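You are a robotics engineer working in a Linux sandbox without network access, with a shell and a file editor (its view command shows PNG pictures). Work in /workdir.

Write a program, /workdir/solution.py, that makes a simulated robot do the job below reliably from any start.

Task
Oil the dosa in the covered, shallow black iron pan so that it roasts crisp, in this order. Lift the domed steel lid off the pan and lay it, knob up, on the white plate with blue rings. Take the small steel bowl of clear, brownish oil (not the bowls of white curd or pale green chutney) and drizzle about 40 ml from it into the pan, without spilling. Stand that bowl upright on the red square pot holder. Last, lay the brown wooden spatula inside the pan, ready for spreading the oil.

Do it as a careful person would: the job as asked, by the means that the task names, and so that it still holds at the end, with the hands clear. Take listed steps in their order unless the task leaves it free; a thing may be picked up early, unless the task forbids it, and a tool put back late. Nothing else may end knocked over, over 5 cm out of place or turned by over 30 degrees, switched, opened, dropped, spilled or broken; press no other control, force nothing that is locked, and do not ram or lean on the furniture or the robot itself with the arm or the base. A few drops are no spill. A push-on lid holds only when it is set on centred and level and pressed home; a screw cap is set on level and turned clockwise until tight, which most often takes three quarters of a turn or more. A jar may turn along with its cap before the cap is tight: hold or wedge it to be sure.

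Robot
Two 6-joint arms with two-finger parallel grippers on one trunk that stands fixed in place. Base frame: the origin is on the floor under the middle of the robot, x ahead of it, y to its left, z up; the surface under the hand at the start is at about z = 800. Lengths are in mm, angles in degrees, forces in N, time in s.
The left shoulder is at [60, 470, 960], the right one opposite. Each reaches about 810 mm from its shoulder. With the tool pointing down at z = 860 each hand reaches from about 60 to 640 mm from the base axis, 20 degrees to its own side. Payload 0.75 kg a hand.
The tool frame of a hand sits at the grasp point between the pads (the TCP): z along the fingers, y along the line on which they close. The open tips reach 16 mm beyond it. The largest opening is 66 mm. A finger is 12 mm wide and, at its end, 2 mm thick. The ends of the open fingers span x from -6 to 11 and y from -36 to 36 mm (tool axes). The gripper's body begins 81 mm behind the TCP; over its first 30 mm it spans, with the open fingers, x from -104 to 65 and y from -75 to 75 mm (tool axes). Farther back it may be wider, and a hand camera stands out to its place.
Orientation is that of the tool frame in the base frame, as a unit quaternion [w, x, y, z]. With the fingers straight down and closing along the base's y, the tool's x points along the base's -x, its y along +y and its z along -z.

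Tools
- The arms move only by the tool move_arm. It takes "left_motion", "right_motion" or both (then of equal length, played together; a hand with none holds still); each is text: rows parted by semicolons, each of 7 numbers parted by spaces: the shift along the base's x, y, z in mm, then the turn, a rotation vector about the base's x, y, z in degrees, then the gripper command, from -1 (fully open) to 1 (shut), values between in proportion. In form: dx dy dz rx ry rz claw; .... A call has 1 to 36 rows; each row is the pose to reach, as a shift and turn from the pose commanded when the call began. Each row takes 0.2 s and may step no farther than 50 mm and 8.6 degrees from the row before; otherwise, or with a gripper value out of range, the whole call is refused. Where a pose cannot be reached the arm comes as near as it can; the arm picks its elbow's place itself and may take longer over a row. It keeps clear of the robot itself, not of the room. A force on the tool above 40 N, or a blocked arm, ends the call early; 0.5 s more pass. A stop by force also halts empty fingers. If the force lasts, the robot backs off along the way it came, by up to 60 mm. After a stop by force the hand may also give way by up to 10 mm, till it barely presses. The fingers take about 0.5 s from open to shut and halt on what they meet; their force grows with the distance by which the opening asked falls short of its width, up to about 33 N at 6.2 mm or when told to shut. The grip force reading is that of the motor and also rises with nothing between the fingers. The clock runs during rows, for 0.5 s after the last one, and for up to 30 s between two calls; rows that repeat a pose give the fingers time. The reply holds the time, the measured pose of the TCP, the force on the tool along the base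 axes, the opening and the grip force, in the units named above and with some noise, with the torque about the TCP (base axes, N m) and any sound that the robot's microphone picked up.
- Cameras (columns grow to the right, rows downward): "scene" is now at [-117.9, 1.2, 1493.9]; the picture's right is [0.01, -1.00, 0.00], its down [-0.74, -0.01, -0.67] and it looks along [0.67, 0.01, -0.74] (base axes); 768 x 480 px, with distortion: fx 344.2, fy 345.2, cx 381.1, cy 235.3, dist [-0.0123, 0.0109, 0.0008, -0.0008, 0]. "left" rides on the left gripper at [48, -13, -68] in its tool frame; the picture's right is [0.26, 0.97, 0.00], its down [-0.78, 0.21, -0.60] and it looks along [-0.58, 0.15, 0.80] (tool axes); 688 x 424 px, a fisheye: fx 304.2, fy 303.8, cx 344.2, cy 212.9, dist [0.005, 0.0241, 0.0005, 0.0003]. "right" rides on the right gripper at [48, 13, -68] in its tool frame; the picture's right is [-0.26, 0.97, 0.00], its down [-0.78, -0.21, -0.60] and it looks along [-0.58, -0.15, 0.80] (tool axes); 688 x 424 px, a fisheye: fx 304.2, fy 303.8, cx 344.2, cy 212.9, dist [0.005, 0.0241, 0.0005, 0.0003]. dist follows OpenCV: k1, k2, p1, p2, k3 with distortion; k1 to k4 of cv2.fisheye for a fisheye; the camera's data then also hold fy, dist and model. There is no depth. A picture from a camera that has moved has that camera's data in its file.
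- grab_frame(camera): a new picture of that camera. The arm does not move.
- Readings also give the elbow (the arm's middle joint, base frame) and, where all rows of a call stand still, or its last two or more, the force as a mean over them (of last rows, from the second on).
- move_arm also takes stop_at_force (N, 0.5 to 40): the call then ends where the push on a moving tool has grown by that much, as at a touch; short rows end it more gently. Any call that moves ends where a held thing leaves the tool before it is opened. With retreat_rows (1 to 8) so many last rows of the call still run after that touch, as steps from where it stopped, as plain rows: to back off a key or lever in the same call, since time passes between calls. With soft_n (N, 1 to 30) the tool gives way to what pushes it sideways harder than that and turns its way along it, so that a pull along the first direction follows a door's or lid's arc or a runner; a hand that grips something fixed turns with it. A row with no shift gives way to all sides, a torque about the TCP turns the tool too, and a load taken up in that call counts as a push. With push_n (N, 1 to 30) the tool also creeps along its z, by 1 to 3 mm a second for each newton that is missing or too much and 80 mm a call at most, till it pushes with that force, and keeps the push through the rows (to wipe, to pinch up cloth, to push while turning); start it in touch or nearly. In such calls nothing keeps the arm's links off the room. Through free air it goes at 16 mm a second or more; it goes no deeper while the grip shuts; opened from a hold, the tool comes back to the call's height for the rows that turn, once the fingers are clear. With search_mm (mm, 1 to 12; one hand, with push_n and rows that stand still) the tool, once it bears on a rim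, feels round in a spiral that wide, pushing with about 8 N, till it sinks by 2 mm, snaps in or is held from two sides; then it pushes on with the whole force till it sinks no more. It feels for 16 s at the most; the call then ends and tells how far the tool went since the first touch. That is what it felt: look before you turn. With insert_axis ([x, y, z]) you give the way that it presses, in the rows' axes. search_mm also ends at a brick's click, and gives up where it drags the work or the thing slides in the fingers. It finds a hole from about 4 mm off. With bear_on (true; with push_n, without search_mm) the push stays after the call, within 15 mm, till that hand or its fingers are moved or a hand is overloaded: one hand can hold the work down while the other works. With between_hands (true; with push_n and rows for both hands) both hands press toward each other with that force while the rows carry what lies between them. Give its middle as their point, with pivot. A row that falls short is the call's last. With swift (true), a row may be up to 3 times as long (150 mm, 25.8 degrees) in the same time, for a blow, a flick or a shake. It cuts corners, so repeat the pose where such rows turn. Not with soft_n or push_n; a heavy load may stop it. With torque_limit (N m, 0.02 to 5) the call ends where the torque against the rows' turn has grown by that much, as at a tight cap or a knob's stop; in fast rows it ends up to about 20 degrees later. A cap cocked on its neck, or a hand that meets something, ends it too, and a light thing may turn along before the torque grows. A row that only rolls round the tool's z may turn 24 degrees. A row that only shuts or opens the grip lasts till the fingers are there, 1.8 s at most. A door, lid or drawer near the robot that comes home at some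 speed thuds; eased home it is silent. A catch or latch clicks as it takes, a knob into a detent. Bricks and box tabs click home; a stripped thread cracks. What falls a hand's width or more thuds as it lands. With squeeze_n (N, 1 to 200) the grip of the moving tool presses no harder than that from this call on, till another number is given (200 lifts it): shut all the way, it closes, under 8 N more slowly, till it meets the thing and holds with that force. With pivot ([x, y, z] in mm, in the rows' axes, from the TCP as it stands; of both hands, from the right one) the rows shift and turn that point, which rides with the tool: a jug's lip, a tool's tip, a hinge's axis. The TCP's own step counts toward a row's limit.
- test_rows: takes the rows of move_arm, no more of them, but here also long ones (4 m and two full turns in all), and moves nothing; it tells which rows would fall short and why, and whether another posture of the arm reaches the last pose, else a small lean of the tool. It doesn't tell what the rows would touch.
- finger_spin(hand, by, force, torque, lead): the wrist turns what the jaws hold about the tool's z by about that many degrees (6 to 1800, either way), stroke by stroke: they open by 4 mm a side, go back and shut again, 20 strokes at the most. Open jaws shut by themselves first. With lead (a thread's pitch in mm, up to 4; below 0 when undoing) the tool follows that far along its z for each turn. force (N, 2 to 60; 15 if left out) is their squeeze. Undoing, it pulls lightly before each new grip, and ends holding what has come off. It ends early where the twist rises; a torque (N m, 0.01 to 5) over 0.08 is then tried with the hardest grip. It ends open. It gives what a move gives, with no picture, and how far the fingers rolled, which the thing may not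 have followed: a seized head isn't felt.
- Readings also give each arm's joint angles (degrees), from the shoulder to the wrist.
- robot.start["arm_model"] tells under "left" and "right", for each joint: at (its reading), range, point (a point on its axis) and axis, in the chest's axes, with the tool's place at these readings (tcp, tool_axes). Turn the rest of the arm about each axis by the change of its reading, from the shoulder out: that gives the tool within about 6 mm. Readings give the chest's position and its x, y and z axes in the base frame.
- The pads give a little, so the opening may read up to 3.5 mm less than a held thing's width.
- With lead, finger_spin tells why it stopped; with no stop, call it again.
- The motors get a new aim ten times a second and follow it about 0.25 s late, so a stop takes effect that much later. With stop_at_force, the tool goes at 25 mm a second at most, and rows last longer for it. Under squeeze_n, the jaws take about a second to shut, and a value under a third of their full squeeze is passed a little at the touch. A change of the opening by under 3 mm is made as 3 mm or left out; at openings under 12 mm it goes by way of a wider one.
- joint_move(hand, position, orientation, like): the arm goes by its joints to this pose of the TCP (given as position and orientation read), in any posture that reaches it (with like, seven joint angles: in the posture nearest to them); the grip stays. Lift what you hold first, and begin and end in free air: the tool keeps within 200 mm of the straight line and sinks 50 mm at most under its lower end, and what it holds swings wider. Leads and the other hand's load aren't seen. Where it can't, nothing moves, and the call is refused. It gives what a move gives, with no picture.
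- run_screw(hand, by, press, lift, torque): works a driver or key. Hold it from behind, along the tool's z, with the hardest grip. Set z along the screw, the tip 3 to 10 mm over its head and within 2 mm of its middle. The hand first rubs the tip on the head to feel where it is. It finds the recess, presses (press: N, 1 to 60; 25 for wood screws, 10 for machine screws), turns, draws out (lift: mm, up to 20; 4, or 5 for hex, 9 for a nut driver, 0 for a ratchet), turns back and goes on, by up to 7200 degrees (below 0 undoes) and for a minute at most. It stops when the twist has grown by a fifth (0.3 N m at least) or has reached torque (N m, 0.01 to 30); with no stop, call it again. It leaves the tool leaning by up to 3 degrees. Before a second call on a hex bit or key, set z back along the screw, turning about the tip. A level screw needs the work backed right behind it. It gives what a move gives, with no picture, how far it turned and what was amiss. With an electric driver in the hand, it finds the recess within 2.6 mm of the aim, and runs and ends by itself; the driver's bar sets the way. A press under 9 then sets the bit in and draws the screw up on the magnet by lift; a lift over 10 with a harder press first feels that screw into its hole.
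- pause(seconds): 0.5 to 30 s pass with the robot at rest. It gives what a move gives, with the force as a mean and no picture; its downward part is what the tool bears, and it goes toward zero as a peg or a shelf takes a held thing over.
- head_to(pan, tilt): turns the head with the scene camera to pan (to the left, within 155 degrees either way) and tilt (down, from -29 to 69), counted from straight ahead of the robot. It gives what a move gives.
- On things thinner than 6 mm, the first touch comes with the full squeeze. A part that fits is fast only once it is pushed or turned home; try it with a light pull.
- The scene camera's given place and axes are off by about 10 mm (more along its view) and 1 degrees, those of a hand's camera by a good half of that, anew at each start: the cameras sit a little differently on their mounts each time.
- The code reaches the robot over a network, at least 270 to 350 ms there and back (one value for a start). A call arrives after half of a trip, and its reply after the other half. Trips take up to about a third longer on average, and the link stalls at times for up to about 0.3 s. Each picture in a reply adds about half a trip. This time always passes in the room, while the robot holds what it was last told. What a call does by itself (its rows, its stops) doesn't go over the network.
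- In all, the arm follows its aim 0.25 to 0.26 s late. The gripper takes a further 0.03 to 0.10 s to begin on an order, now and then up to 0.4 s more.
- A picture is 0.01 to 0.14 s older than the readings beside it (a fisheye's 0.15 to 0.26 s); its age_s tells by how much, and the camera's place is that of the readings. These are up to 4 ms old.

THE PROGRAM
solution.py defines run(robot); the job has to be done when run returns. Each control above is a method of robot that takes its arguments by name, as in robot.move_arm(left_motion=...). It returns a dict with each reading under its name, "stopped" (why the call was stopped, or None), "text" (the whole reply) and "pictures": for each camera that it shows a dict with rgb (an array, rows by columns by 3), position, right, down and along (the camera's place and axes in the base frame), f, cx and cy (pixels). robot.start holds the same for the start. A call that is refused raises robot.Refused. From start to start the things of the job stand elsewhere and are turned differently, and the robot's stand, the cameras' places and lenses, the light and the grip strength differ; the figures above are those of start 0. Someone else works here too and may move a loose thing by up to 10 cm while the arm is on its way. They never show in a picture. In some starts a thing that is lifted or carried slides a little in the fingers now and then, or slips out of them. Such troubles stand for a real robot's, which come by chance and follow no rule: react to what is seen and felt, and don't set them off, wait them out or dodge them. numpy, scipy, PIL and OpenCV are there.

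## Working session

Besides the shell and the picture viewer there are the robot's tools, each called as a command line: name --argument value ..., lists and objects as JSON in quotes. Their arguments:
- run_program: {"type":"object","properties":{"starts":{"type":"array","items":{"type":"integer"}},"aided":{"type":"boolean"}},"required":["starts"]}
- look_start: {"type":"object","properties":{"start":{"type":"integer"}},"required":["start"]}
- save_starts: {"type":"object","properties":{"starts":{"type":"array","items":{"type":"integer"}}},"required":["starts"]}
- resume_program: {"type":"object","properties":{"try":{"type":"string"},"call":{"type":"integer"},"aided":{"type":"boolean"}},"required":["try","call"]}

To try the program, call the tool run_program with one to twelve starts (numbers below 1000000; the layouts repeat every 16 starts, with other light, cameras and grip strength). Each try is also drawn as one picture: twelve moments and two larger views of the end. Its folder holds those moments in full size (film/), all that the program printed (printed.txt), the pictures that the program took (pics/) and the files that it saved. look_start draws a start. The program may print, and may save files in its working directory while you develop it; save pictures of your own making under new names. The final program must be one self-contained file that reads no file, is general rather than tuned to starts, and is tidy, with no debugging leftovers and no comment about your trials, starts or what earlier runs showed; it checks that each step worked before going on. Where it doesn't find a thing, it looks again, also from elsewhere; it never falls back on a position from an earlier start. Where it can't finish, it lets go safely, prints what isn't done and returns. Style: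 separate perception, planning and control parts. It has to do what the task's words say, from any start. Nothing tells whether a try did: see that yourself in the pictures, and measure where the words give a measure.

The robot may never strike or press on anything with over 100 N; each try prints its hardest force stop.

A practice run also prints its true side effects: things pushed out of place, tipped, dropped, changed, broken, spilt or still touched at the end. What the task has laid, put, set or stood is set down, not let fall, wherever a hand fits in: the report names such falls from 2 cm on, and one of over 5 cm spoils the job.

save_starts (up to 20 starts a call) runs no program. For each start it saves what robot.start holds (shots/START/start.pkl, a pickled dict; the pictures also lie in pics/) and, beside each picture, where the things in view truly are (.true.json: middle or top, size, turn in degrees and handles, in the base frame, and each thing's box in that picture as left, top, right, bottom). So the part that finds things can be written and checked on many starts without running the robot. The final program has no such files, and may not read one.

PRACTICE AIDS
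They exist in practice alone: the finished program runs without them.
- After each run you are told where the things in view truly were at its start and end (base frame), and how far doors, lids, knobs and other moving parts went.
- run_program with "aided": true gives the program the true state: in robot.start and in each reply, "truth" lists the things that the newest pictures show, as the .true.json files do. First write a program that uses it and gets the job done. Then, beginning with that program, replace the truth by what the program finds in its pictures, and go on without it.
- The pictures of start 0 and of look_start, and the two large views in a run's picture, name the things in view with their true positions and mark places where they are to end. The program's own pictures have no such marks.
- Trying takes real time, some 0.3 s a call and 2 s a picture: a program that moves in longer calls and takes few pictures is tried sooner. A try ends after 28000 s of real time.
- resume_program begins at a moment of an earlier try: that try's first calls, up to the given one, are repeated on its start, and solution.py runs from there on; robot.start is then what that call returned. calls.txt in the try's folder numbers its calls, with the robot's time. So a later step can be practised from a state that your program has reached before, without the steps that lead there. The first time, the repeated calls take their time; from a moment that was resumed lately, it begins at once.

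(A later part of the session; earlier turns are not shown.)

run_program --starts '[16,21,24]' --aided true

```text
start 16: the program crashed; ended at 105 s after 55 calls; force stops 1, the hardest at 40 N; side effects: oil bowl is still touched; steel pan lid was let fall 4 cm into its place; picture: runs/010_start16/film.png
truly, at the start (base frame, mm): steel pan lid middle [450.0, 50.0, 852.0], turned -90.0 degrees; dinner plate middle [430.0, 370.0, 812.0], turned -90.0 degrees; steel oil bowl middle [738.0, -116.0, 831.0], turned -90.0 degrees; iron dosa pan middle [450.0, 50.0, 813.0], turned -90.0 degrees; pot holder middle [478.0, -285.0, 806.0], turned 89.0 degrees; wooden spatula middle [303.0, -297.0, 807.0], turned -121.0 degrees; oil spoon middle [615.0, -150.0, 807.0], turned 82.0 degrees; right burner knob middle [638.0, 75.0, 881.0], turned to 0.0 degrees (shut 0.0, open 170.0)
truly, at the end (base frame, mm): steel pan lid middle [429.0, 372.0, 851.0], turned -81.0 degrees; dinner plate middle [430.0, 370.0, 812.0], turned -90.0 degrees; steel oil bowl middle [729.0, -116.0, 839.0], turned -99.0 degrees; iron dosa pan middle [450.0, 50.0, 813.0], turned -90.0 degrees; pot holder middle [478.0, -285.0, 806.0], turned 89.0 degrees; wooden spatula middle [303.0, -297.0, 807.0], turned -121.0 degrees; oil spoon middle [615.0, -150.0, 807.0], turned 82.0 degrees; oil jar middle [771.0, -213.0, 874.0], turned -72.0 degrees; lid middle [771.0, -213.0, 940.0], turned -72.0 degrees; right burner knob middle [638.0, 75.0, 881.0], turned to 0.0 degrees (shut 0.0, open 170.0); drip tray middle [828.0, 76.0, 905.0], turned -70.0 degrees; burner head middle [828.0, 76.0, 913.0], turned -90.0 degrees; low pan support middle [828.0, 76.0, 925.0], turned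 -45.0 degrees; salt jar middle [836.0, -263.0, 860.0], turned -90.0 degrees; lid middle [836.0, -263.0, 913.0], turned -90.0 degrees; cinnamon jar middle [735.0, -345.0, 923.0], turned 180.0 degrees
truly, parts that move: right burner knob turns from 0 (shut) to 170 (open) degrees: 0 at the start, 0 to 0 on the way, 0 at the end; left burner knob turns from 0 (shut) to 170 (open) degrees: 0 at the start, 0 to 0 on the way, 0 at the end; middle burner knob turns from 0 (shut) to 170 (open) degrees: 0 at the start, 0 to 0 on the way, 0 at the end
Traceback (most recent call last):
  File "solution.py", line 1018, in run
    try: _real_run(_Spy(robot))
         ~~~~~~~~~^^^^^^^^^^^^^
  File "solution.py", line 972, in run
    R.move(R.pose.shifted([-120,-15,8]),GENTLE); R.look()
    ~~~~~~^^^^^^^^^^^^^^^^^^^^^^^^^^^^^^^^^^^^^
  File "solution.py", line 774, in move
    raise Trouble(f"the {self.name} arm was stopped: {stopped}")
<run_path>.Trouble: the right arm was stopped: stopped in row 3 (right hand): the force on the tool passed its limit at 40 N (the readings are from after the stop); the commanded pose is now the measured one

start 21: the program ran to its end; ended at 124 s after 61 calls; force stops 0; side effects: oil bowl is still touched; steel pan lid was let fall 4 cm into its place; picture: runs/010_start21/film.png
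truly, at the start (base frame, mm): steel pan lid middle [400.0, 0.0, 852.0], turned -90.0 degrees; dinner plate middle [380.0, 320.0, 812.0], turned -90.0 degrees; steel oil bowl middle [688.0, -166.0, 831.0], turned -90.0 degrees; iron dosa pan middle [400.0, 0.0, 813.0], turned -90.0 degrees; pot holder middle [419.0, -305.0, 806.0], turned 54.0 degrees; wooden spatula middle [280.0, -329.0, 807.0], turned -90.0 degrees; oil spoon middle [565.0, -200.0, 807.0], turned 82.0 degrees; right burner knob middle [588.0, 26.0, 881.0], turned to 0.0 degrees (shut 0.0, open 170.0); middle burner knob middle [588.0, 257.0, 881.0], turned to 0.0 degrees (shut 0.0, open 170.0); lid middle [722.0, -263.0, 940.0], turned -72.0 degrees; oil jar middle [722.0, -263.0, 874.0], turned -72.0 degrees
truly, at the end (base frame, mm): steel pan lid middle [379.0, 319.0, 851.0], turned -80.0 degrees; dinner plate middle [380.0, 320.0, 812.0], turned -90.0 degrees; steel oil bowl middle [374.0, 0.0, 872.0], turned -65.0 degrees; iron dosa pan middle [400.0, 0.0, 813.0], turned -90.0 degrees; pot holder middle [419.0, -305.0, 806.0], turned 54.0 degrees; wooden spatula middle [280.0, -329.0, 807.0], turned -90.0 degrees; ragi dosa middle [400.0, 0.0, 805.0], its own corners [[370.0, 92.0, 805.0], [304.0, -12.0, 805.0], [412.0, -95.0, 805.0], [495.0, 2.0, 805.0]], 100% lying open; right burner knob middle [588.0, 26.0, 881.0], turned to 0.0 degrees (shut 0.0, open 170.0); middle burner knob middle [588.0, 257.0, 881.0], turned to 0.0 degrees (shut 0.0, open 170.0); oil spoon middle [565.0, -200.0, 807.0], turned 82.0 degrees; low pan support middle [778.0, 27.0, 925.0], turned -45.0 degrees; burner head middle [778.0, 27.0, 913.0], turned -90.0 degrees; drip tray middle [778.0, 27.0, 905.0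], turned -70.0 degrees; square trivet middle [841.0, 261.0, 945.0], turned -93.0 degrees; tall pan support middle [852.0, 257.0, 927.0], turned -47.0 degrees; burner head middle [852.0, 257.0, 913.0], turned -90.0 degrees
truly, parts that move: right burner knob turns from 0 (shut) to 170 (open) degrees: 0 at the start, 0 to 0 on the way, 0 at the end; middle burner knob turns from 0 (shut) to 170 (open) degrees: 0 at the start, 0 to 0 on the way, 0 at the end; left burner knob turns from 0 (shut) to 170 (open) degrees: 0 at the start, 0 to 0 on the way, 0 at the end

start 24: the program ran to its end; ended at 118 s after 59 calls; force stops 0; side effects: oil bowl is still touched; picture: runs/010_start24/film.png
truly, at the start (base frame, mm): steel pan lid middle [400.0, 0.0, 852.0], turned -90.0 degrees; dinner plate middle [380.0, 320.0, 812.0], turned -90.0 degrees; steel oil bowl middle [688.0, -166.0, 831.0], turned -90.0 degrees; iron dosa pan middle [400.0, 0.0, 813.0], turned -90.0 degrees; pot holder middle [444.0, -374.0, 806.0], turned 85.0 degrees; wooden spatula middle [272.0, -348.0, 807.0], turned 64.0 degrees; right burner knob middle [588.0, 25.0, 881.0], turned to 0.0 degrees (shut 0.0, open 170.0); middle burner knob middle [588.0, 257.0, 881.0], turned to 0.0 degrees (shut 0.0, open 170.0); oil spoon middle [565.0, -200.0, 807.0], turned 82.0 degrees; low pan support middle [778.0, 26.0, 925.0], turned -45.0 degrees; burner head middle [778.0, 26.0, 913.0], turned -90.0 degrees; drip tray middle [778.0, 26.0, 905.0], turned -70.0 degrees
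truly, at the end (base frame, mm): steel pan lid middle [384.0, 325.0, 851.0], turned -82.0 degrees; dinner plate middle [380.0, 320.0, 812.0], turned -90.0 degrees; steel oil bowl middle [365.0, -13.0, 872.0], turned -65.0 degrees; iron dosa pan middle [400.0, 0.0, 813.0], turned -90.0 degrees; pot holder middle [444.0, -374.0, 806.0], turned 85.0 degrees; wooden spatula middle [272.0, -348.0, 807.0], turned 64.0 degrees; ragi dosa middle [400.0, 0.0, 805.0], its own corners [[370.0, 92.0, 805.0], [304.0, -12.0, 805.0], [412.0, -94.0, 805.0], [496.0, 2.0, 805.0]], 100% lying open; right burner knob middle [588.0, 25.0, 881.0], turned to 0.0 degrees (shut 0.0, open 170.0); middle burner knob middle [588.0, 257.0, 881.0], turned to 0.0 degrees (shut 0.0, open 170.0); oil spoon middle [565.0, -200.0, 807.0], turned 82.0 degrees; low pan support middle [778.0, 26.0, 925.0], turned -45.0 degrees; burner head middle [778.0, 26.0, 913.0], turned -90.0 degrees; drip tray middle [778.0, 26.0, 905.0], turned -70.0 degrees; square trivet middle [841.0, 260.0, 945.0], turned -94.0 degrees; left burner knob middle [588.0, 483.0, 881.0], turned to 0.0 degrees (shut 0.0, open 170.0); tall pan support middle [852.0, 257.0, 927.0], turned -47.0 degrees
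truly, parts that move: right burner knob turns from 0 (shut) to 170 (open) degrees: 0 at the start, 0 to 0 on the way, 0 at the end; middle burner knob turns from 0 (shut) to 170 (open) degrees: 0 at the start, 0 to 0 on the way, 0 at the end; left burner knob turns from 0 (shut) to 170 (open) degrees: 0 at the start, 0 to 0 on the way, 0 at the end
```

```bash
cd /workdir && ls && ls runs | tail -20 && wc -l src/*.py && cat dev/build.sh
```

```text
__pycache__
dev
pics
runs
shots
solution.py
src
start0
004_start0
004_start3
005_start3
005_start8
006_start3
007_start3
008_start16
008_start17
008_start18
008_start21
008_start23
008_start24
008_start26
008_start30
009_start16
009_start18
009_start23
010_start16
010_start21
010_start24
  199 src/1_geometry.py
  158 src/2a_fit.py
  206 src/2b_things.py
   67 src/3a_arm.py
   41 src/3b_poses.py
  155 src/4_control.py
  136 src/5_job.py
  962 total
#!/bin/bash
# build.sh final | dev | <experiment file>
cd /workdir
case $1 in
 final) cat src/[1-5]*.py | grep -v '#DEV$' > solution.py;;
 dev) cat src/[1-5]*.py dev/devlog.py > solution.py;;
 *) cat src/[1-5]*.py $1 dev/devlog.py > solution.py;;
esac
cat src/[1-5]*.py | grep -v '#DEV$' > dev/sol.py
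python3 -m py_compile solution.py dev/sol.py
```

```bash
cd /workdir && cat src/1_geometry.py src/2a_fit.py
```

```text
"""Oil the dosa: lid onto the plate, 40 ml of oil into the pan, bowl onto the pot holder,
spatula into the pan. Lengths are in mm, angles in degrees, places in the base frame."""
import copy
from itertools import islice
from typing import Callable, NamedTuple

import cv2
import numpy as np
from scipy.ndimage import map_coordinates, uniform_filter1d
from scipy.optimize import brentq, least_squares
from scipy.spatial.transform import Rotation

# --------------------------------------------------------------------------------------
# Geometry
# --------------------------------------------------------------------------------------
UP = np.array([0.0, 0.0, 1.0])
RED, GREEN, BLUE = range(3)


def unit(v):
    v = np.asarray(v, float)
    return v / (np.linalg.norm(v, axis=-1, keepdims=True) + 1e-12)


def turn(vector):
    """Rotation matrix of a rotation vector in degrees."""
    return Rotation.from_rotvec(np.radians(vector)).as_matrix()


def turn_vector(matrix):
    return np.degrees(Rotation.from_matrix(matrix).as_rotvec())


def angle_between(a, b):
    return float(np.degrees(np.arccos(np.clip(unit(a) @ unit(b), -1, 1))))


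def toward(heading):
    """Level unit vector of a heading, counted from the base's x to the left."""
    return np.array([np.cos(np.radians(heading)), np.sin(np.radians(heading)), 0.0])


def swing(start, end):
    """The smallest rotation that takes one direction to another."""
    return turn(unit(np.cross(start, end)) * angle_between(start, end))


def heading_of(v):
    return float(np.degrees(np.arctan2(v[1], v[0])))


def wrap(angle):
    return (angle + 180) % 360 - 180


def at_height(point, z):
    return np.array([point[0], point[1], z], float)


def tool_axes(heading, lean):
    """Fingers leaning from straight down toward a heading, closing along a level line."""
    return turn([0, 0, heading]) @ turn([0, -lean, 0]) @ np.diag([-1.0, 1.0, -1.0])


def ring(centre, radius, axis=UP, count=72):
    """Points of a circle and the outward direction at each."""
    axis = unit(axis)
    a = unit(np.cross([0.0, 1.0, 0.0], axis))
    t = np.linspace(0, 2 * np.pi, count, endpoint=False)[:, None]
    outward = np.cos(t) * a + np.sin(t) * np.cross(axis, a)
    return np.asarray(centre, float) + radius * outward, outward


class Pose(NamedTuple):
    """A frame: its origin and its axes as columns."""
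    p: np.ndarray
    R: np.ndarray

    def out(self, local):
        return self.p + np.asarray(local, float) @ self.R.T

    def into(self, point):
        return (np.asarray(point, float) - self.p) @ self.R

    def shifted(self, by):
        return Pose(self.p + np.asarray(by, float), self.R)

    def turned(self, vector, about):
        R = turn(vector)
        return Pose(about + R @ (self.p - about), R @ self.R)

    def then(self, other):
        return Pose(self.out(other.p), self.R @ other.R)

    def inverse(self):
        return Pose(-self.p @ self.R, self.R.T)


def square_axes(columns):
    u, _, vt = np.linalg.svd(np.array(columns, float).T)
    return u @ vt


class View:
    """A picture with its lens and its camera's pose; a hand's view also has the tool's pose."""

    def __init__(self, picture):
        self.rgb = np.asarray(picture["rgb"], np.float32)
        self.pose = Pose(np.array(picture["position"], float),
                         square_axes([picture["right"], picture["down"], picture["along"]]))
        self.focal = np.array([picture["f"], picture.get("fy", picture["f"])])
        self.middle = np.array([picture["cx"], picture["cy"]])
        self.dist = np.r_[np.ravel(picture.get("dist", [])), np.zeros(5)][:5]
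        self.fisheye = picture.get("model") == "fisheye"
        self.tool = None
        self.blurs = {}
        self.hidden = np.zeros(self.rgb.shape[:2], bool)

    def seen_from(self, pose):
        other = copy.copy(self)
        other.pose = pose
        return other

    def project(self, points):
        x, y, z = np.moveaxis(self.pose.into(points), -1, 0)
        k = self.dist
        if self.fisheye:
            r = np.hypot(x, y) + 1e-9
            t = np.arctan2(r, z)
            gain = t * np.polyval([k[3], k[2], k[1], k[0], 1], t * t) / r
            u, v = x * gain, y * gain
        else:
            a, b = x / np.maximum(z, 1e-3), y / np.maximum(z, 1e-3)
            r2 = np.minimum(a * a + b * b, 9.0)
            gain = np.polyval([k[4], k[1], k[0], 1], r2)
            u = a * gain + 2 * k[2] * a * b + k[3] * (r2 + 2 * a * a)
            v = b * gain + k[2] * (r2 + 2 * b * b) + 2 * k[3] * a * b
        return np.stack([u, v], -1) * self.focal + self.middle

    def rays(self, pixels):
        """Unit directions, in the base frame, in which pixels look."""
        pixels = np.asarray(pixels, float)
        aim = flat = (pixels - self.middle) / self.focal
        for _ in range(8):
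            r = np.linalg.norm(flat, axis=-1, keepdims=True) + 1e-9
            local = (np.concatenate([flat * np.sin(r) / r, np.cos(r)], -1) if self.fisheye
                     else np.concatenate([flat, np.ones_like(r)], -1))
            flat = flat + aim - (self.project(self.pose.out(local)) - self.middle) / self.focal
        return unit(local @ self.pose.R.T)

    def on_level(self, pixels, z):
        """Where pixels meet the level plane at a height."""
        rays = self.rays(pixels)
        return self.pose.p + rays * ((z - self.pose.p[2]) / np.minimum(rays[..., 2:], -1e-3))

    def colours(self, points):
        pixels = self.project(points)
        return np.stack([self.sample(self.rgb[..., k], pixels) for k in range(3)], -1)

    def sample(self, image, pixels, order=1):
        return map_coordinates(image, [pixels[..., 1], pixels[..., 0]], order=order,
                               mode="nearest", prefilter=False)

    def shows(self, pixels):
        """Which pixels lie in the picture and are not covered by the hand's own fingers."""
        rows, cols = self.hidden.shape
        u, v = np.round(np.moveaxis(np.clip(pixels, -9, 9999), -1, 0)).astype(int)
        inside = (u >= 2) & (u < cols - 2) & (v >= 2) & (v < rows - 2)
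        return inside & ~self.hidden[np.clip(v, 0, rows - 1), np.clip(u, 0, cols - 1)]

    def blurred(self, blur):
        if blur not in self.blurs:
            self.blurs[blur] = cv2.GaussianBlur(self.rgb, (0, 0), blur) + 12
        return self.blurs[blur]

    def shade(self, blur=0.8):
        """Logarithmic brightness, so that an edge's strength does not depend on exposure."""
        return np.log(self.blurred(blur) @ np.full(3, 1 / 3, np.float32))

    def tint(self, more, less, blur=0.9):
        """Logarithmic ratio of two colour channels."""
        return np.log(self.blurred(blur)[..., more] / self.blurred(blur)[..., less])

    def typical(self, image, points, share=0.5):
        """A quantile of an image over those points that the picture shows."""
        pixels = self.project(points)
        values = self.sample(image, pixels)[self.shows(pixels)]
        return float(np.quantile(values, share)) if values.size else np.nan

    def without(self, *bodies):
        """The same view with the convex hulls of some sets of points hidden."""
        other = copy.copy(self)
        mask = self.hidden.astype(np.uint8)
        for points in bodies:
            cv2.fillConvexPoly(mask, cv2.convexHull(self.project(points).astype(np.int32)), 1)
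        other.hidden = mask > 0
        return other


# --------------------------------------------------------------------------------------
# Perception: fitting outlines to edges
# --------------------------------------------------------------------------------------
def outline_pixels(view, points, tangents, light_side):
    """Pixels of an outline and its unit normals in the picture, pointing to the light side."""
    pixels = view.project(points)
    along = unit(view.project(points + 0.2 * tangents) - pixels)
    normals = np.stack([-along[..., 1], along[..., 0]], -1)
    side = np.sum((view.project(points + 0.2 * light_side) - pixels) * normals, -1)
    return pixels, normals * np.where(side < 0, -1, 1)[..., None]


def nearest_edges(view, image, pixels, normals, reach):
    """The steepest rise of the image within reach along each normal, and its steepness."""
    steps = np.arange(-reach - 1, reach + 1.01, 0.5)
    probes = pixels[:, None] + normals[:, None] * steps[None, :, None]
    profile = view.sample(image, probes)
    slope = (profile[:, 2:] - profile[:, :-2]) * view.shows(probes[:, 1:-1])
    steps = steps[1:-1]
    best = np.argmax((slope * (1 - 0.4 * (steps / (reach + 1)) ** 2))[:, 1:-1], 1) + 1
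    rows = np.arange(len(best))
    before, peak, after = (slope[rows, best + k] for k in (-1, 0, 1))
    fine = np.clip(0.5 * (before - after) / np.minimum(before - 2 * peak + after, -1e-6), -1, 1)
    return pixels + normals * (steps[best] + 0.5 * fine)[:, None], peak


def fit_outline(view, image, model, guess, spread, reaches, contrast=0.04):
    """Fits model(x) -> (points, tangents, light_side) to the edges of an image.

    spread is how far each parameter is expected to lie from zero. Returns the parameters
    and the share of the visible outline that lies on an edge."""
    x = np.array(guess, float)
    support = 0.0
    for reach in reaches:
        pixels, normals = outline_pixels(view, *model(x))
        edges, steepness = nearest_edges(view, image, pixels, normals, reach)
        visible = view.shows(pixels)
        weight = np.clip(steepness / contrast - 0.3, 0, 1) * visible

        def misfit(y):
            return np.sum((view.project(model(y)[0]) - edges) * normals, 1)

        for _ in range(3):
            w = weight / np.sqrt(1 + (misfit(x) / max(0.5, reach / 3)) ** 2)
            x = least_squares(lambda y: np.r_[w * misfit(y), y / spread], x, method="lm",
                              x_scale=spread, max_nfev=40).x
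        support = np.sum(weight * (np.abs(misfit(x)) < 1.2)) / max(visible.sum(), 0.4 * len(edges))
    return x, float(support)


def shift_scores(view, image, outline, shifts, contrast=0.04):
    """For each shift of an outline, how much of it then lies on edges (at most 1)."""
    points, tangents, light_side = outline
    normals = outline_pixels(view, points, tangents, light_side)[1]
    slope_v, slope_u = np.gradient(image)
    scores = []
    for chunk in np.array_split(shifts, 1 + len(shifts) // 4000):
        pixels = view.project(points[None] + chunk[:, None])
        rise = (view.sample(slope_u, pixels, 0) * normals[:, 0]
                + view.sample(slope_v, pixels, 0) * normals[:, 1])
        visible = view.shows(pixels)
        scores.append(np.sum(np.tanh(rise / contrast) * visible, 1)
                      / np.maximum(visible.sum(1), 0.7 * len(points)))
    return np.concatenate(scores)


def peaks(places, scores, count, apart):
    """Indices of the best-scoring places that lie apart from each other."""
    scores, found = np.array(scores, float), []
    while len(found) < count and np.isfinite(scores.max()):
        found.append(int(np.argmax(scores)))
        scores[np.linalg.norm(places - places[found[-1]], axis=1) < apart] = -np.inf
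    return found


def shift_grid(reach, step, axes=np.eye(3)):
    """All shifts up to reach in steps of step along three axes (columns)."""
    lines = [s * np.arange(-round(r / s), round(r / s) + 1) for r, s in zip(reach, step)]
    return np.stack(np.meshgrid(*lines), -1).reshape(-1, 3) @ axes.T


class Found(NamedTuple):
    """A thing's place, with the share of its outline that was found in the picture."""
    centre: np.ndarray
    axis: np.ndarray
    support: float
    yaw: float = 0.0

    @property
    def pose(self):
        return Pose(self.centre, swing(UP, self.axis) @ turn([0, 0, self.yaw]))


# --------------------------------------------------------------------------------------
# Perception: where a hand's camera sits, told by the fingers' edges in its picture
# --------------------------------------------------------------------------------------
FULL_OPENING = 66.0
STATED_MOUNT = {
    hand: Pose(np.array([47.6, 12.65 * s, -68.0]),
               square_axes([[-0.2562 * s, 0.9666, 0.0], [-0.7756, -0.2054 * s, -0.5969],
                            [-0.5769, -0.1533 * s, 0.8023]]))
    for hand, s in (("left", -1), ("right", 1))}
# Straight edges of one finger in tool axes, y counted outward from its gripping face.
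FINGER_EDGES = (((8.2, 0, 16), (-1.8, 0, 16), 8),
                ((-1.8, 0, 16), (-23.6, 6.1, -45), 20),
                ((8.2, 1.9, 16), (13.8, 14.15, -12), 16))
FINGER_HULL = ((9, -1, 17), (-3, -1, 17), (9, 3, 17), (-25, 5, -45), (-37, 8, -75), (15, 16, -12),
               (25, 0, -35), (25, 32, -35), (-25, 40, -45), (25, 40, -60), (13, 5, -75))


def on_finger(point, side, opening):
    return np.asarray(point, float) * [1, side, 1] + [0, side * opening / 2, 0]


def finger_outline(opening):
    points, tangents, light_side = [], [], []
    for side in (1, -1):
        for start, end, count in FINGER_EDGES:
            a, b = on_finger(start, side, opening), on_finger(end, side, opening)
            edge = a + np.linspace(0.12, 0.9, count)[:, None] * (b - a)
            points.append(edge)
            tangents.append(np.tile(unit(b - a), (count, 1)))
            light_side.append(unit(edge - on_finger((3, 4, -10), side, opening)))
    return np.vstack(points), np.vstack(tangents), np.vstack(light_side)


def finger_mask(view, mount, opening):
    """The pixels that a hand's own fingers and the lens's dark corners cover."""
    mask = np.zeros(view.hidden.shape, np.uint8)
    share = np.linspace(0, 1, 8)[:, None, None, None]
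    for side in (1, -1):
        corners = on_finger(FINGER_HULL, side, opening)
        points = (corners[None, :, None] * share + corners[None, None] * (1 - share)).reshape(-1, 3)
        pixels = view.seen_from(mount).project(points)
        cv2.fillConvexPoly(mask, cv2.convexHull(pixels.astype(np.int32)), 1)
    v, u = np.indices(mask.shape)
    return (mask > 0) | (np.hypot(u - view.middle[0], v - view.middle[1]) > 335)


def measure_mount(view, hand, opening):
    """The camera's true pose in the tool frame, and how well the fingers' edges fit it."""
    stated = STATED_MOUNT[hand]
    local = view.seen_from(stated)
    points, tangents, light_side = outline = finger_outline(opening)
    shifts = shift_grid([16, 16, 32], [0.8, 0.8, 2.0], stated.R)
    scores = shift_scores(local, view.shade(2.0), outline, shifts, 0.05)

    def model(x):
        R = turn(x[3:])
        return (points - stated.p + x[:3]) @ R.T + stated.p, tangents @ R.T, light_side @ R.T

    spread = np.array([9, 9, 9, 0.8, 0.8, 0.8])
    x, support = max((fit_outline(local, view.shade(), model, np.r_[shifts[i], 0, 0, 0], spread,
                                  (6, 3, 2, 1.5)) for i in peaks(shifts, scores, 4, 3.0)),
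                     key=lambda fit: fit[1])
    return Pose(stated.p - x[:3], turn(x[3:]).T @ stated.R), support
```

```bash
cd /workdir && cat src/2b_things.py src/3a_arm.py src/3b_poses.py
```

```text
# --------------------------------------------------------------------------------------
# Perception: the things of the job
# --------------------------------------------------------------------------------------
COUNTER = 800.0
WORKTOP = (at_height([500, -40], COUNTER), (380, 680))  # the middle and reach of a full search
COUNTER_POINTS = shift_grid([180, 560, 0], [20, 20, 1]) + [400, 0, COUNTER]
LID_RADIUS, LID_HEIGHT = 116.0, 824.0
KNOB_RADIUS, KNOB_RISE = 16.8, 56.5
BOWL_RADIUS, BOWL_DEPTH = 47.5, 61.0
PAN_RADIUS, PAN_RIM = 125.0, 826.0


def resampled(corners, count, density=(1, 1)):
    """Points on a closed polygon in the plane z = 0, spread with a density along x and along y."""
    corners = np.vstack([corners, corners[:1]])
    run = np.r_[0, np.cumsum(np.linalg.norm(np.diff(corners, axis=0) * density, axis=1))]
    at = np.linspace(0, run[-1], count, endpoint=False)
    return np.stack([np.interp(at, run, corners[:, 0]), np.interp(at, run, corners[:, 1]), 0 * at], 1)


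def circle(radius, z=0.0, count=96):
    return ring([0, 0, z], radius, count=count)[0]


def rounded_square(half, corner):
    points = circle(corner)
    return resampled((points + np.sign(points + 1e-6) * (half - corner))[:, :2], 96)


def mirrored(side):
    side = np.array(side, float)
    return resampled(np.vstack([side * [1, -1], side[::-1]]), 120, (1, 4))


class Thing(NamedTuple):
    """How a thing looks: its outline (anticlockwise) at its height, the turn after which that
    repeats, the image in which it is lighter than its ground, and a test of its colours."""
    name: str
    outline: np.ndarray
    height: float
    image: Callable
    looks_right: Callable
    contrast: float
    least_support: float = 0.5
    period: float = 0.0
    rounding: float = 0.0

    def edges(self, pose, eye=None):
        """The outline's points, tangents and inward directions, as it shows to an eye."""
        tangents = unit(np.roll(self.outline, -1, 0) - np.roll(self.outline, 1, 0)) @ pose.R.T
        points, inward = pose.out(self.outline), np.cross(pose.R[:, 2], tangents)
        if eye is not None:
            grazed = unit(np.cross(tangents, eye - points))
            points = points + self.rounding * (inward + grazed)
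        return points, tangents, inward


def step_across(view, image, pose, inner, outer):
    return view.typical(image, pose.out(inner)) - view.typical(image, pose.out(outer))


def is_ringed_plate(view, pose):
    blueness = view.tint(BLUE, RED, 0.5)
    rings = max(step_across(view, blueness, pose, circle(r), circle(128 if r < 120 else 90))
                for r in range(98, 126, 2))
    return step_across(view, view.shade(), pose, circle(114), circle(142)) > 0.8 and rings > 0.0


def has_knob(view, pose):
    return step_across(view, view.shade(), pose, circle(6, KNOB_RISE), circle(70, 25)) < -0.45


def crowns_dome(view, pose):
    """A dark knob with bright, colourless steel all round it."""
    dome = pose.out(np.vstack([circle(60, -28), circle(80, -36), circle(100, -46)]))
    shade = view.shade()
    return (view.typical(shade, dome, 0.05) - view.typical(shade, pose.out(circle(7))) > 0.3
            and view.typical(redness(view), dome) < 0.1)


def is_red(view, pose):
    return step_across(view, view.tint(RED, GREEN), pose, circle(52), circle(100)) > 0.45


def is_wooden(view, pose):
    handle = np.linspace([-100, 0, 0], [100, 0, 0], 40)
    beside = np.vstack([handle + [0, 28, 0], handle - [0, 28, 0]])
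    return 0.08 < step_across(view, redness(view), pose, handle, beside) < 0.6


def holds_oil(view, pose):
    """Yellow-brown where the bowl's floor shows, yellower there than the far wall and the
    outside, and darker than curd or chutney would be."""
    nearer = unit(view.pose.p - pose.p) * [1, 1, 0]
    floor, far_wall, outside = (pose.p + circle(r) + nearer * d for r, d in ((15, 28), (5, -46), (6, 80)))
    yellowness, shade = view.tint(RED, BLUE), view.shade()
    plain = max(view.typical(yellowness, far_wall), view.typical(yellowness, outside))
    return (view.typical(yellowness, floor, 0.7) - plain > 0.1
            and abs(view.typical(view.tint(RED, GREEN), floor) - 0.1) < 0.25
            and view.typical(shade, pose.out(circle(30))) - view.typical(shade, COUNTER_POINTS) < 0.8)


def is_dosa(view, pose):
    return (step_across(view, view.tint(RED, BLUE), pose, circle(70), circle(110, 10)) > 0.2
            and step_across(view, view.tint(RED, GREEN), pose, circle(70), circle(110, 10)) < 0.45
            and step_across(view, view.shade(), pose, circle(70), circle(110, 10)) > 0.5)


def redness(view):
    tint = view.tint(RED, GREEN)
    return np.clip(tint - view.typical(tint, COUNTER_POINTS), 0, 1)


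def darkness(view):
    return -view.shade()


PLATE = Thing("plate", circle(130), 823, View.shade, is_ringed_plate, 0.12, 0.6)
LID = Thing("lid", circle(LID_RADIUS), LID_HEIGHT, View.shade, has_knob, 0.08, 0.6)
KNOB = Thing("lid's knob", circle(KNOB_RADIUS, count=48), LID_HEIGHT + KNOB_RISE, darkness,
             crowns_dome, 0.1, rounding=4.0)
BOWL = Thing("oil bowl", circle(BOWL_RADIUS), COUNTER + BOWL_DEPTH, View.shade, holds_oil, 0.05)
DOSA = Thing("pan with the dosa", circle(94), 806, View.shade, is_dosa, 0.12, 0.3)
HOLDER = Thing("pot holder", rounded_square(70, 36), 807, redness, is_red, 0.06, period=90, rounding=4.0)
SPATULA = Thing("spatula", mirrored([(-113, 5), (-50, 6.5), (53, 7.5), (78, 16.5), (108, 19), (113, 15)]),
                807, redness, is_wooden, 0.025, 0.45, period=360, rounding=5.0)


def likely_places(view, image, thing, near, reach, yaw):
    """Places and turns at which a thing's outline matches the picture, seen from above."""
    step = 2.0
    half = int(np.abs(thing.outline).max() * 1.3 / step) + 2
    xs, ys = (np.arange(-r - half * step, r + half * step, step) for r in reach)
    places = np.stack(np.meshgrid(xs, ys, 0.0, indexing="ij"), -1)[:, :, 0] + near
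    pixels = view.project(places)
    seen = cv2.erode(view.shows(pixels).astype(np.float32), np.ones((3, 3)))
    slopes = np.gradient(cv2.GaussianBlur(view.sample(image, pixels), (0, 0), 1.2))
    size = np.hypot(*slopes) + 1e-6
    layers = [slope * seen * np.tanh(size / (0.6 * thing.contrast)) / size for slope in slopes] + [seen]
    yaws = np.arange(0, max(thing.period, 1), 6.0) if yaw is None else yaw + np.arange(-24, 25, 4.0)
    scores = []
    for each in yaws:
        points, _, inward = thing.edges(Pose(np.zeros(3), turn([0, 0, each])))
        cells = tuple(np.round(points[:, :2] / step).astype(int).T + half)
        sums = []
        for layer, weight in zip(layers, (inward[:, 0], inward[:, 1], 1.0)):
            kernel = np.zeros((2 * half + 1,) * 2, np.float32)
            np.add.at(kernel, cells, weight)
            sums.append(cv2.filter2D(layer, -1, kernel)[half:-half, half:-half])
        scores.append((sums[0] + sums[1]) / np.maximum(sums[2], 0.45 * len(points)))
    places = places[half:-half, half:-half].reshape(-1, 3)
    best, turns = np.max(scores, 0).ravel(), yaws[np.argmax(scores, 0).ravel()]
    return [Found(places[i], UP, best[i], turns[i]) for i in peaks(places, best, 200, 20.0)
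            if best[i] > 0.15]


def fit_thing(view, image, thing, guess, reaches, tilt=2.0):
    """Fits a thing's outline. A hand's view tells its distance and tilt as well; from the head,
    its distance is better taken from the height at which it lies."""
    sight = unit(guess.centre - view.pose.p)
    spread = np.array([30, 30, 10, tilt, tilt, 5] if view.fisheye else [30, 30, 12, 0.3, 0.3, 5])

    def placed(x):
        return Found(guess.centre + [x[0], x[1], 0] + x[2] * sight, turn([x[3], x[4], 0]) @ guess.axis,
                     0.0, guess.yaw + x[5] * (thing.period > 0))

    x, support = fit_outline(view, image, lambda x: thing.edges(placed(x).pose, view.pose.p),
                             np.zeros(6), spread, reaches, thing.contrast)
    return placed(x * [1, 1, view.fisheye, 1, 1, 1])._replace(support=support)


def follow_up(view, thing, guess, reach, tilt=3.0):
    """The best fit of a thing near a guess in a hand's view; reach is across and along the sight."""
    sight = unit(guess.centre - view.pose.p)
    across = unit(np.cross(sight, guess.axis + [0.01, 0.0, 0.0]))
    distance = np.linalg.norm(guess.centre - view.pose.p)
    step = max(2.2 * distance / view.focal[0], reach[0] / 24)
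    steps = [step, step, step * distance / np.abs(thing.outline).max()]
    shifts = shift_grid([reach[0], *reach], steps, np.stack([across, np.cross(sight, across), sight], 1))
    image = thing.image(view)
    coarse = cv2.GaussianBlur(image, (0, 0), 1.0)
    guesses = []
    for lean in (-tilt, 0, tilt):
        leaning = guess._replace(axis=turn(across * lean) @ guess.axis)
        outline = [part[::2] for part in thing.edges(leaning.pose, view.pose.p)]
        scores = shift_scores(view, coarse, outline, shifts, thing.contrast)
        guesses += [leaning._replace(centre=guess.centre + shifts[i], support=scores[i])
                    for i in peaks(shifts, scores, 3, 3 * step)]
    guesses.sort(key=lambda found: -found.support)
    return max((fit_thing(view, image, thing, each, (5, 3.5, 2.5, 1.5), tilt) for each in guesses[:5]),
               key=lambda found: found.support)


def find(view, thing, near=WORKTOP[0], reach=WORKTOP[1], yaw=None):
    """The best place within reach of a point at which the picture shows a thing, or None."""
    image = thing.image(view)
    places = likely_places(view, image, thing, at_height(near, thing.height), reach, yaw)
    alike = (place for place in places if thing.looks_right(view, place.pose))
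    reaches = (10, 6, 4, 2.5, 1.5) if view.fisheye else (5, 3, 2, 1.5)
    fits = [fit_thing(view, image, thing, place, reaches) for place in islice(alike, 6)]
    for found in sorted(fits, key=lambda fit: -fit.support):
        if found.support >= thing.least_support and thing.looks_right(view, found.pose):
            return found
    return None


# --------------------------------------------------------------------------------------
# Planning: the arm and its paths
# --------------------------------------------------------------------------------------
MAX_ROWS = 36
EMPTY_OPENING = 1.5
# Paces: mean mm and degrees for each row.
BRISK, STEADY, GENTLE, CREEP = (28.0, 5.0), (14.0, 3.0), (6.0, 1.5), (2.5, 0.6)


class Arm:
    """The three joints that carry the wrist: waist, shoulder and elbow."""

    def __init__(self, start, name):
        model = start["arm_model"][name]
        shoulder, elbow, wrist = (np.array(model["point"][i], float) for i in (1, 3, 5))
        self.shoulder = shoulder + start["chest position"]
        self.upper = np.linalg.norm(elbow - shoulder)
        self.fore = np.linalg.norm(wrist - elbow)
        self.hand = np.linalg.norm(model["tcp"] - wrist)

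    def to_wrist(self, pose):
        return pose.out([0, 0, -self.hand]) - self.shoulder

    def spare(self, pose):
        """How much farther the wrist could stretch."""
        return self.upper + self.fore - np.linalg.norm(self.to_wrist(pose))

    def bearing(self, point):
        return heading_of(point - self.shoulder)

    def angles(self, pose):
        """Heading, the upper arm's dip and the elbow's bend."""
        wrist = self.to_wrist(pose)
        a, b = self.upper, self.fore
        d = min(np.linalg.norm(wrist), a + b - 1e-3)
        dip = -np.arcsin(wrist[2] / np.linalg.norm(wrist)) - np.arccos((a*a + d*d - b*b) / (2*a*d))
        bend = np.arccos((d*d - a*a - b*b) / (2*a*b))
        return np.r_[heading_of(wrist), np.degrees([dip, bend])]

    def lead(self, pose, slack):
        """How far each joint's aim must lie ahead of it: friction and, at the shoulder, sag."""
        reach = np.linalg.norm(self.to_wrist(pose)[:2])
        play = np.array([0.15, np.interp(reach, [250, 600], [0.65, 1.1]), 0.25])
        return play * slack - [0, np.interp(reach, [250, 600], [0.0, 0.7]), 0]

    def nudged(self, pose, by):
        """The pose after the three joints have turned a little."""
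        heading, dip, _ = self.angles(pose)
        axis = toward(heading + 90)
        elbow = self.shoulder + turn(axis * dip) @ toward(heading) * self.upper
        pose = pose.turned(axis * by[2], elbow).turned(axis * by[1], self.shoulder)
        return pose.turned(UP * by[0], self.shoulder)


def straight_path(start, goal, pace, pivot=(0, 0, 0)):
    """Poses that carry a point of the tool along a straight line, easing in and out."""
    a, b = start.out(pivot), goal.out(pivot)
    spin = turn_vector(goal.R @ start.R.T)
    count = int(max(np.linalg.norm(b - a) / pace[0], np.linalg.norm(spin) / pace[1])) + 1
    path = []
    for t in np.arange(1, count + 1) / count:
        share = t - 0.6 * np.sin(2 * np.pi * t) / (2 * np.pi)
        R = turn(spin * share) @ start.R
        path.append(Pose(a + share * (b - a) - R @ np.asarray(pivot, float), R))
    return path


# --------------------------------------------------------------------------------------
# Planning: where the hands go
# --------------------------------------------------------------------------------------
HEAD_TILT = 47.0
LID_LIFT = 32.0
BOWL_HEADING = 45.0  # the right hand comes at the bowl from the robot's right
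BOWL_OPENING = 40.0


def rest_pose(hand):
    return Pose(np.array([300.0, 460.0 * hand.side, 1120.0]), tool_axes(0, 20))


def wall_poses(hand):
    """Poses in which the fingers stand out against the bare wall."""
    y, headings = (400.0, (-12, -28)) if hand.side > 0 else (-310.0, (30, 46))
    return [Pose(np.array([395.0, y, 1220.0]), tool_axes(heading, 72)) for heading in headings]


def search_poses(hand):
    """Poses from which a hand's camera sees its half of the counter."""
    return [Pose(np.array([x, y * hand.side, 1080.0]), tool_axes(-heading * hand.side, 12))
            for x, y, heading in ((260, 400, 0), (300, 140, 30), (480, 220, 25))]


def standing_off(pose, back, up):
    """A pose drawn back, against the way the fingers lean, and up."""
    return pose.shifted(up * UP - back * unit(np.cross(pose.R[:, 1], UP)))


def knob_grip(hand, knob):
    pose = hand.leaning(knob + [0, 0, 25], hand.arm.bearing(knob), 15)
    return Pose(knob - [0, 0, 1], pose.R)


def bowl_grip(hand, rim):
    """One finger inside and one outside the wall on the bowl's left."""
    wall = rim + 45 * toward(BOWL_HEADING + 90) - 5 * toward(BOWL_HEADING) - [0, 0, 10]
    return hand.leaning(wall, BOWL_HEADING, 45, 12)
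```

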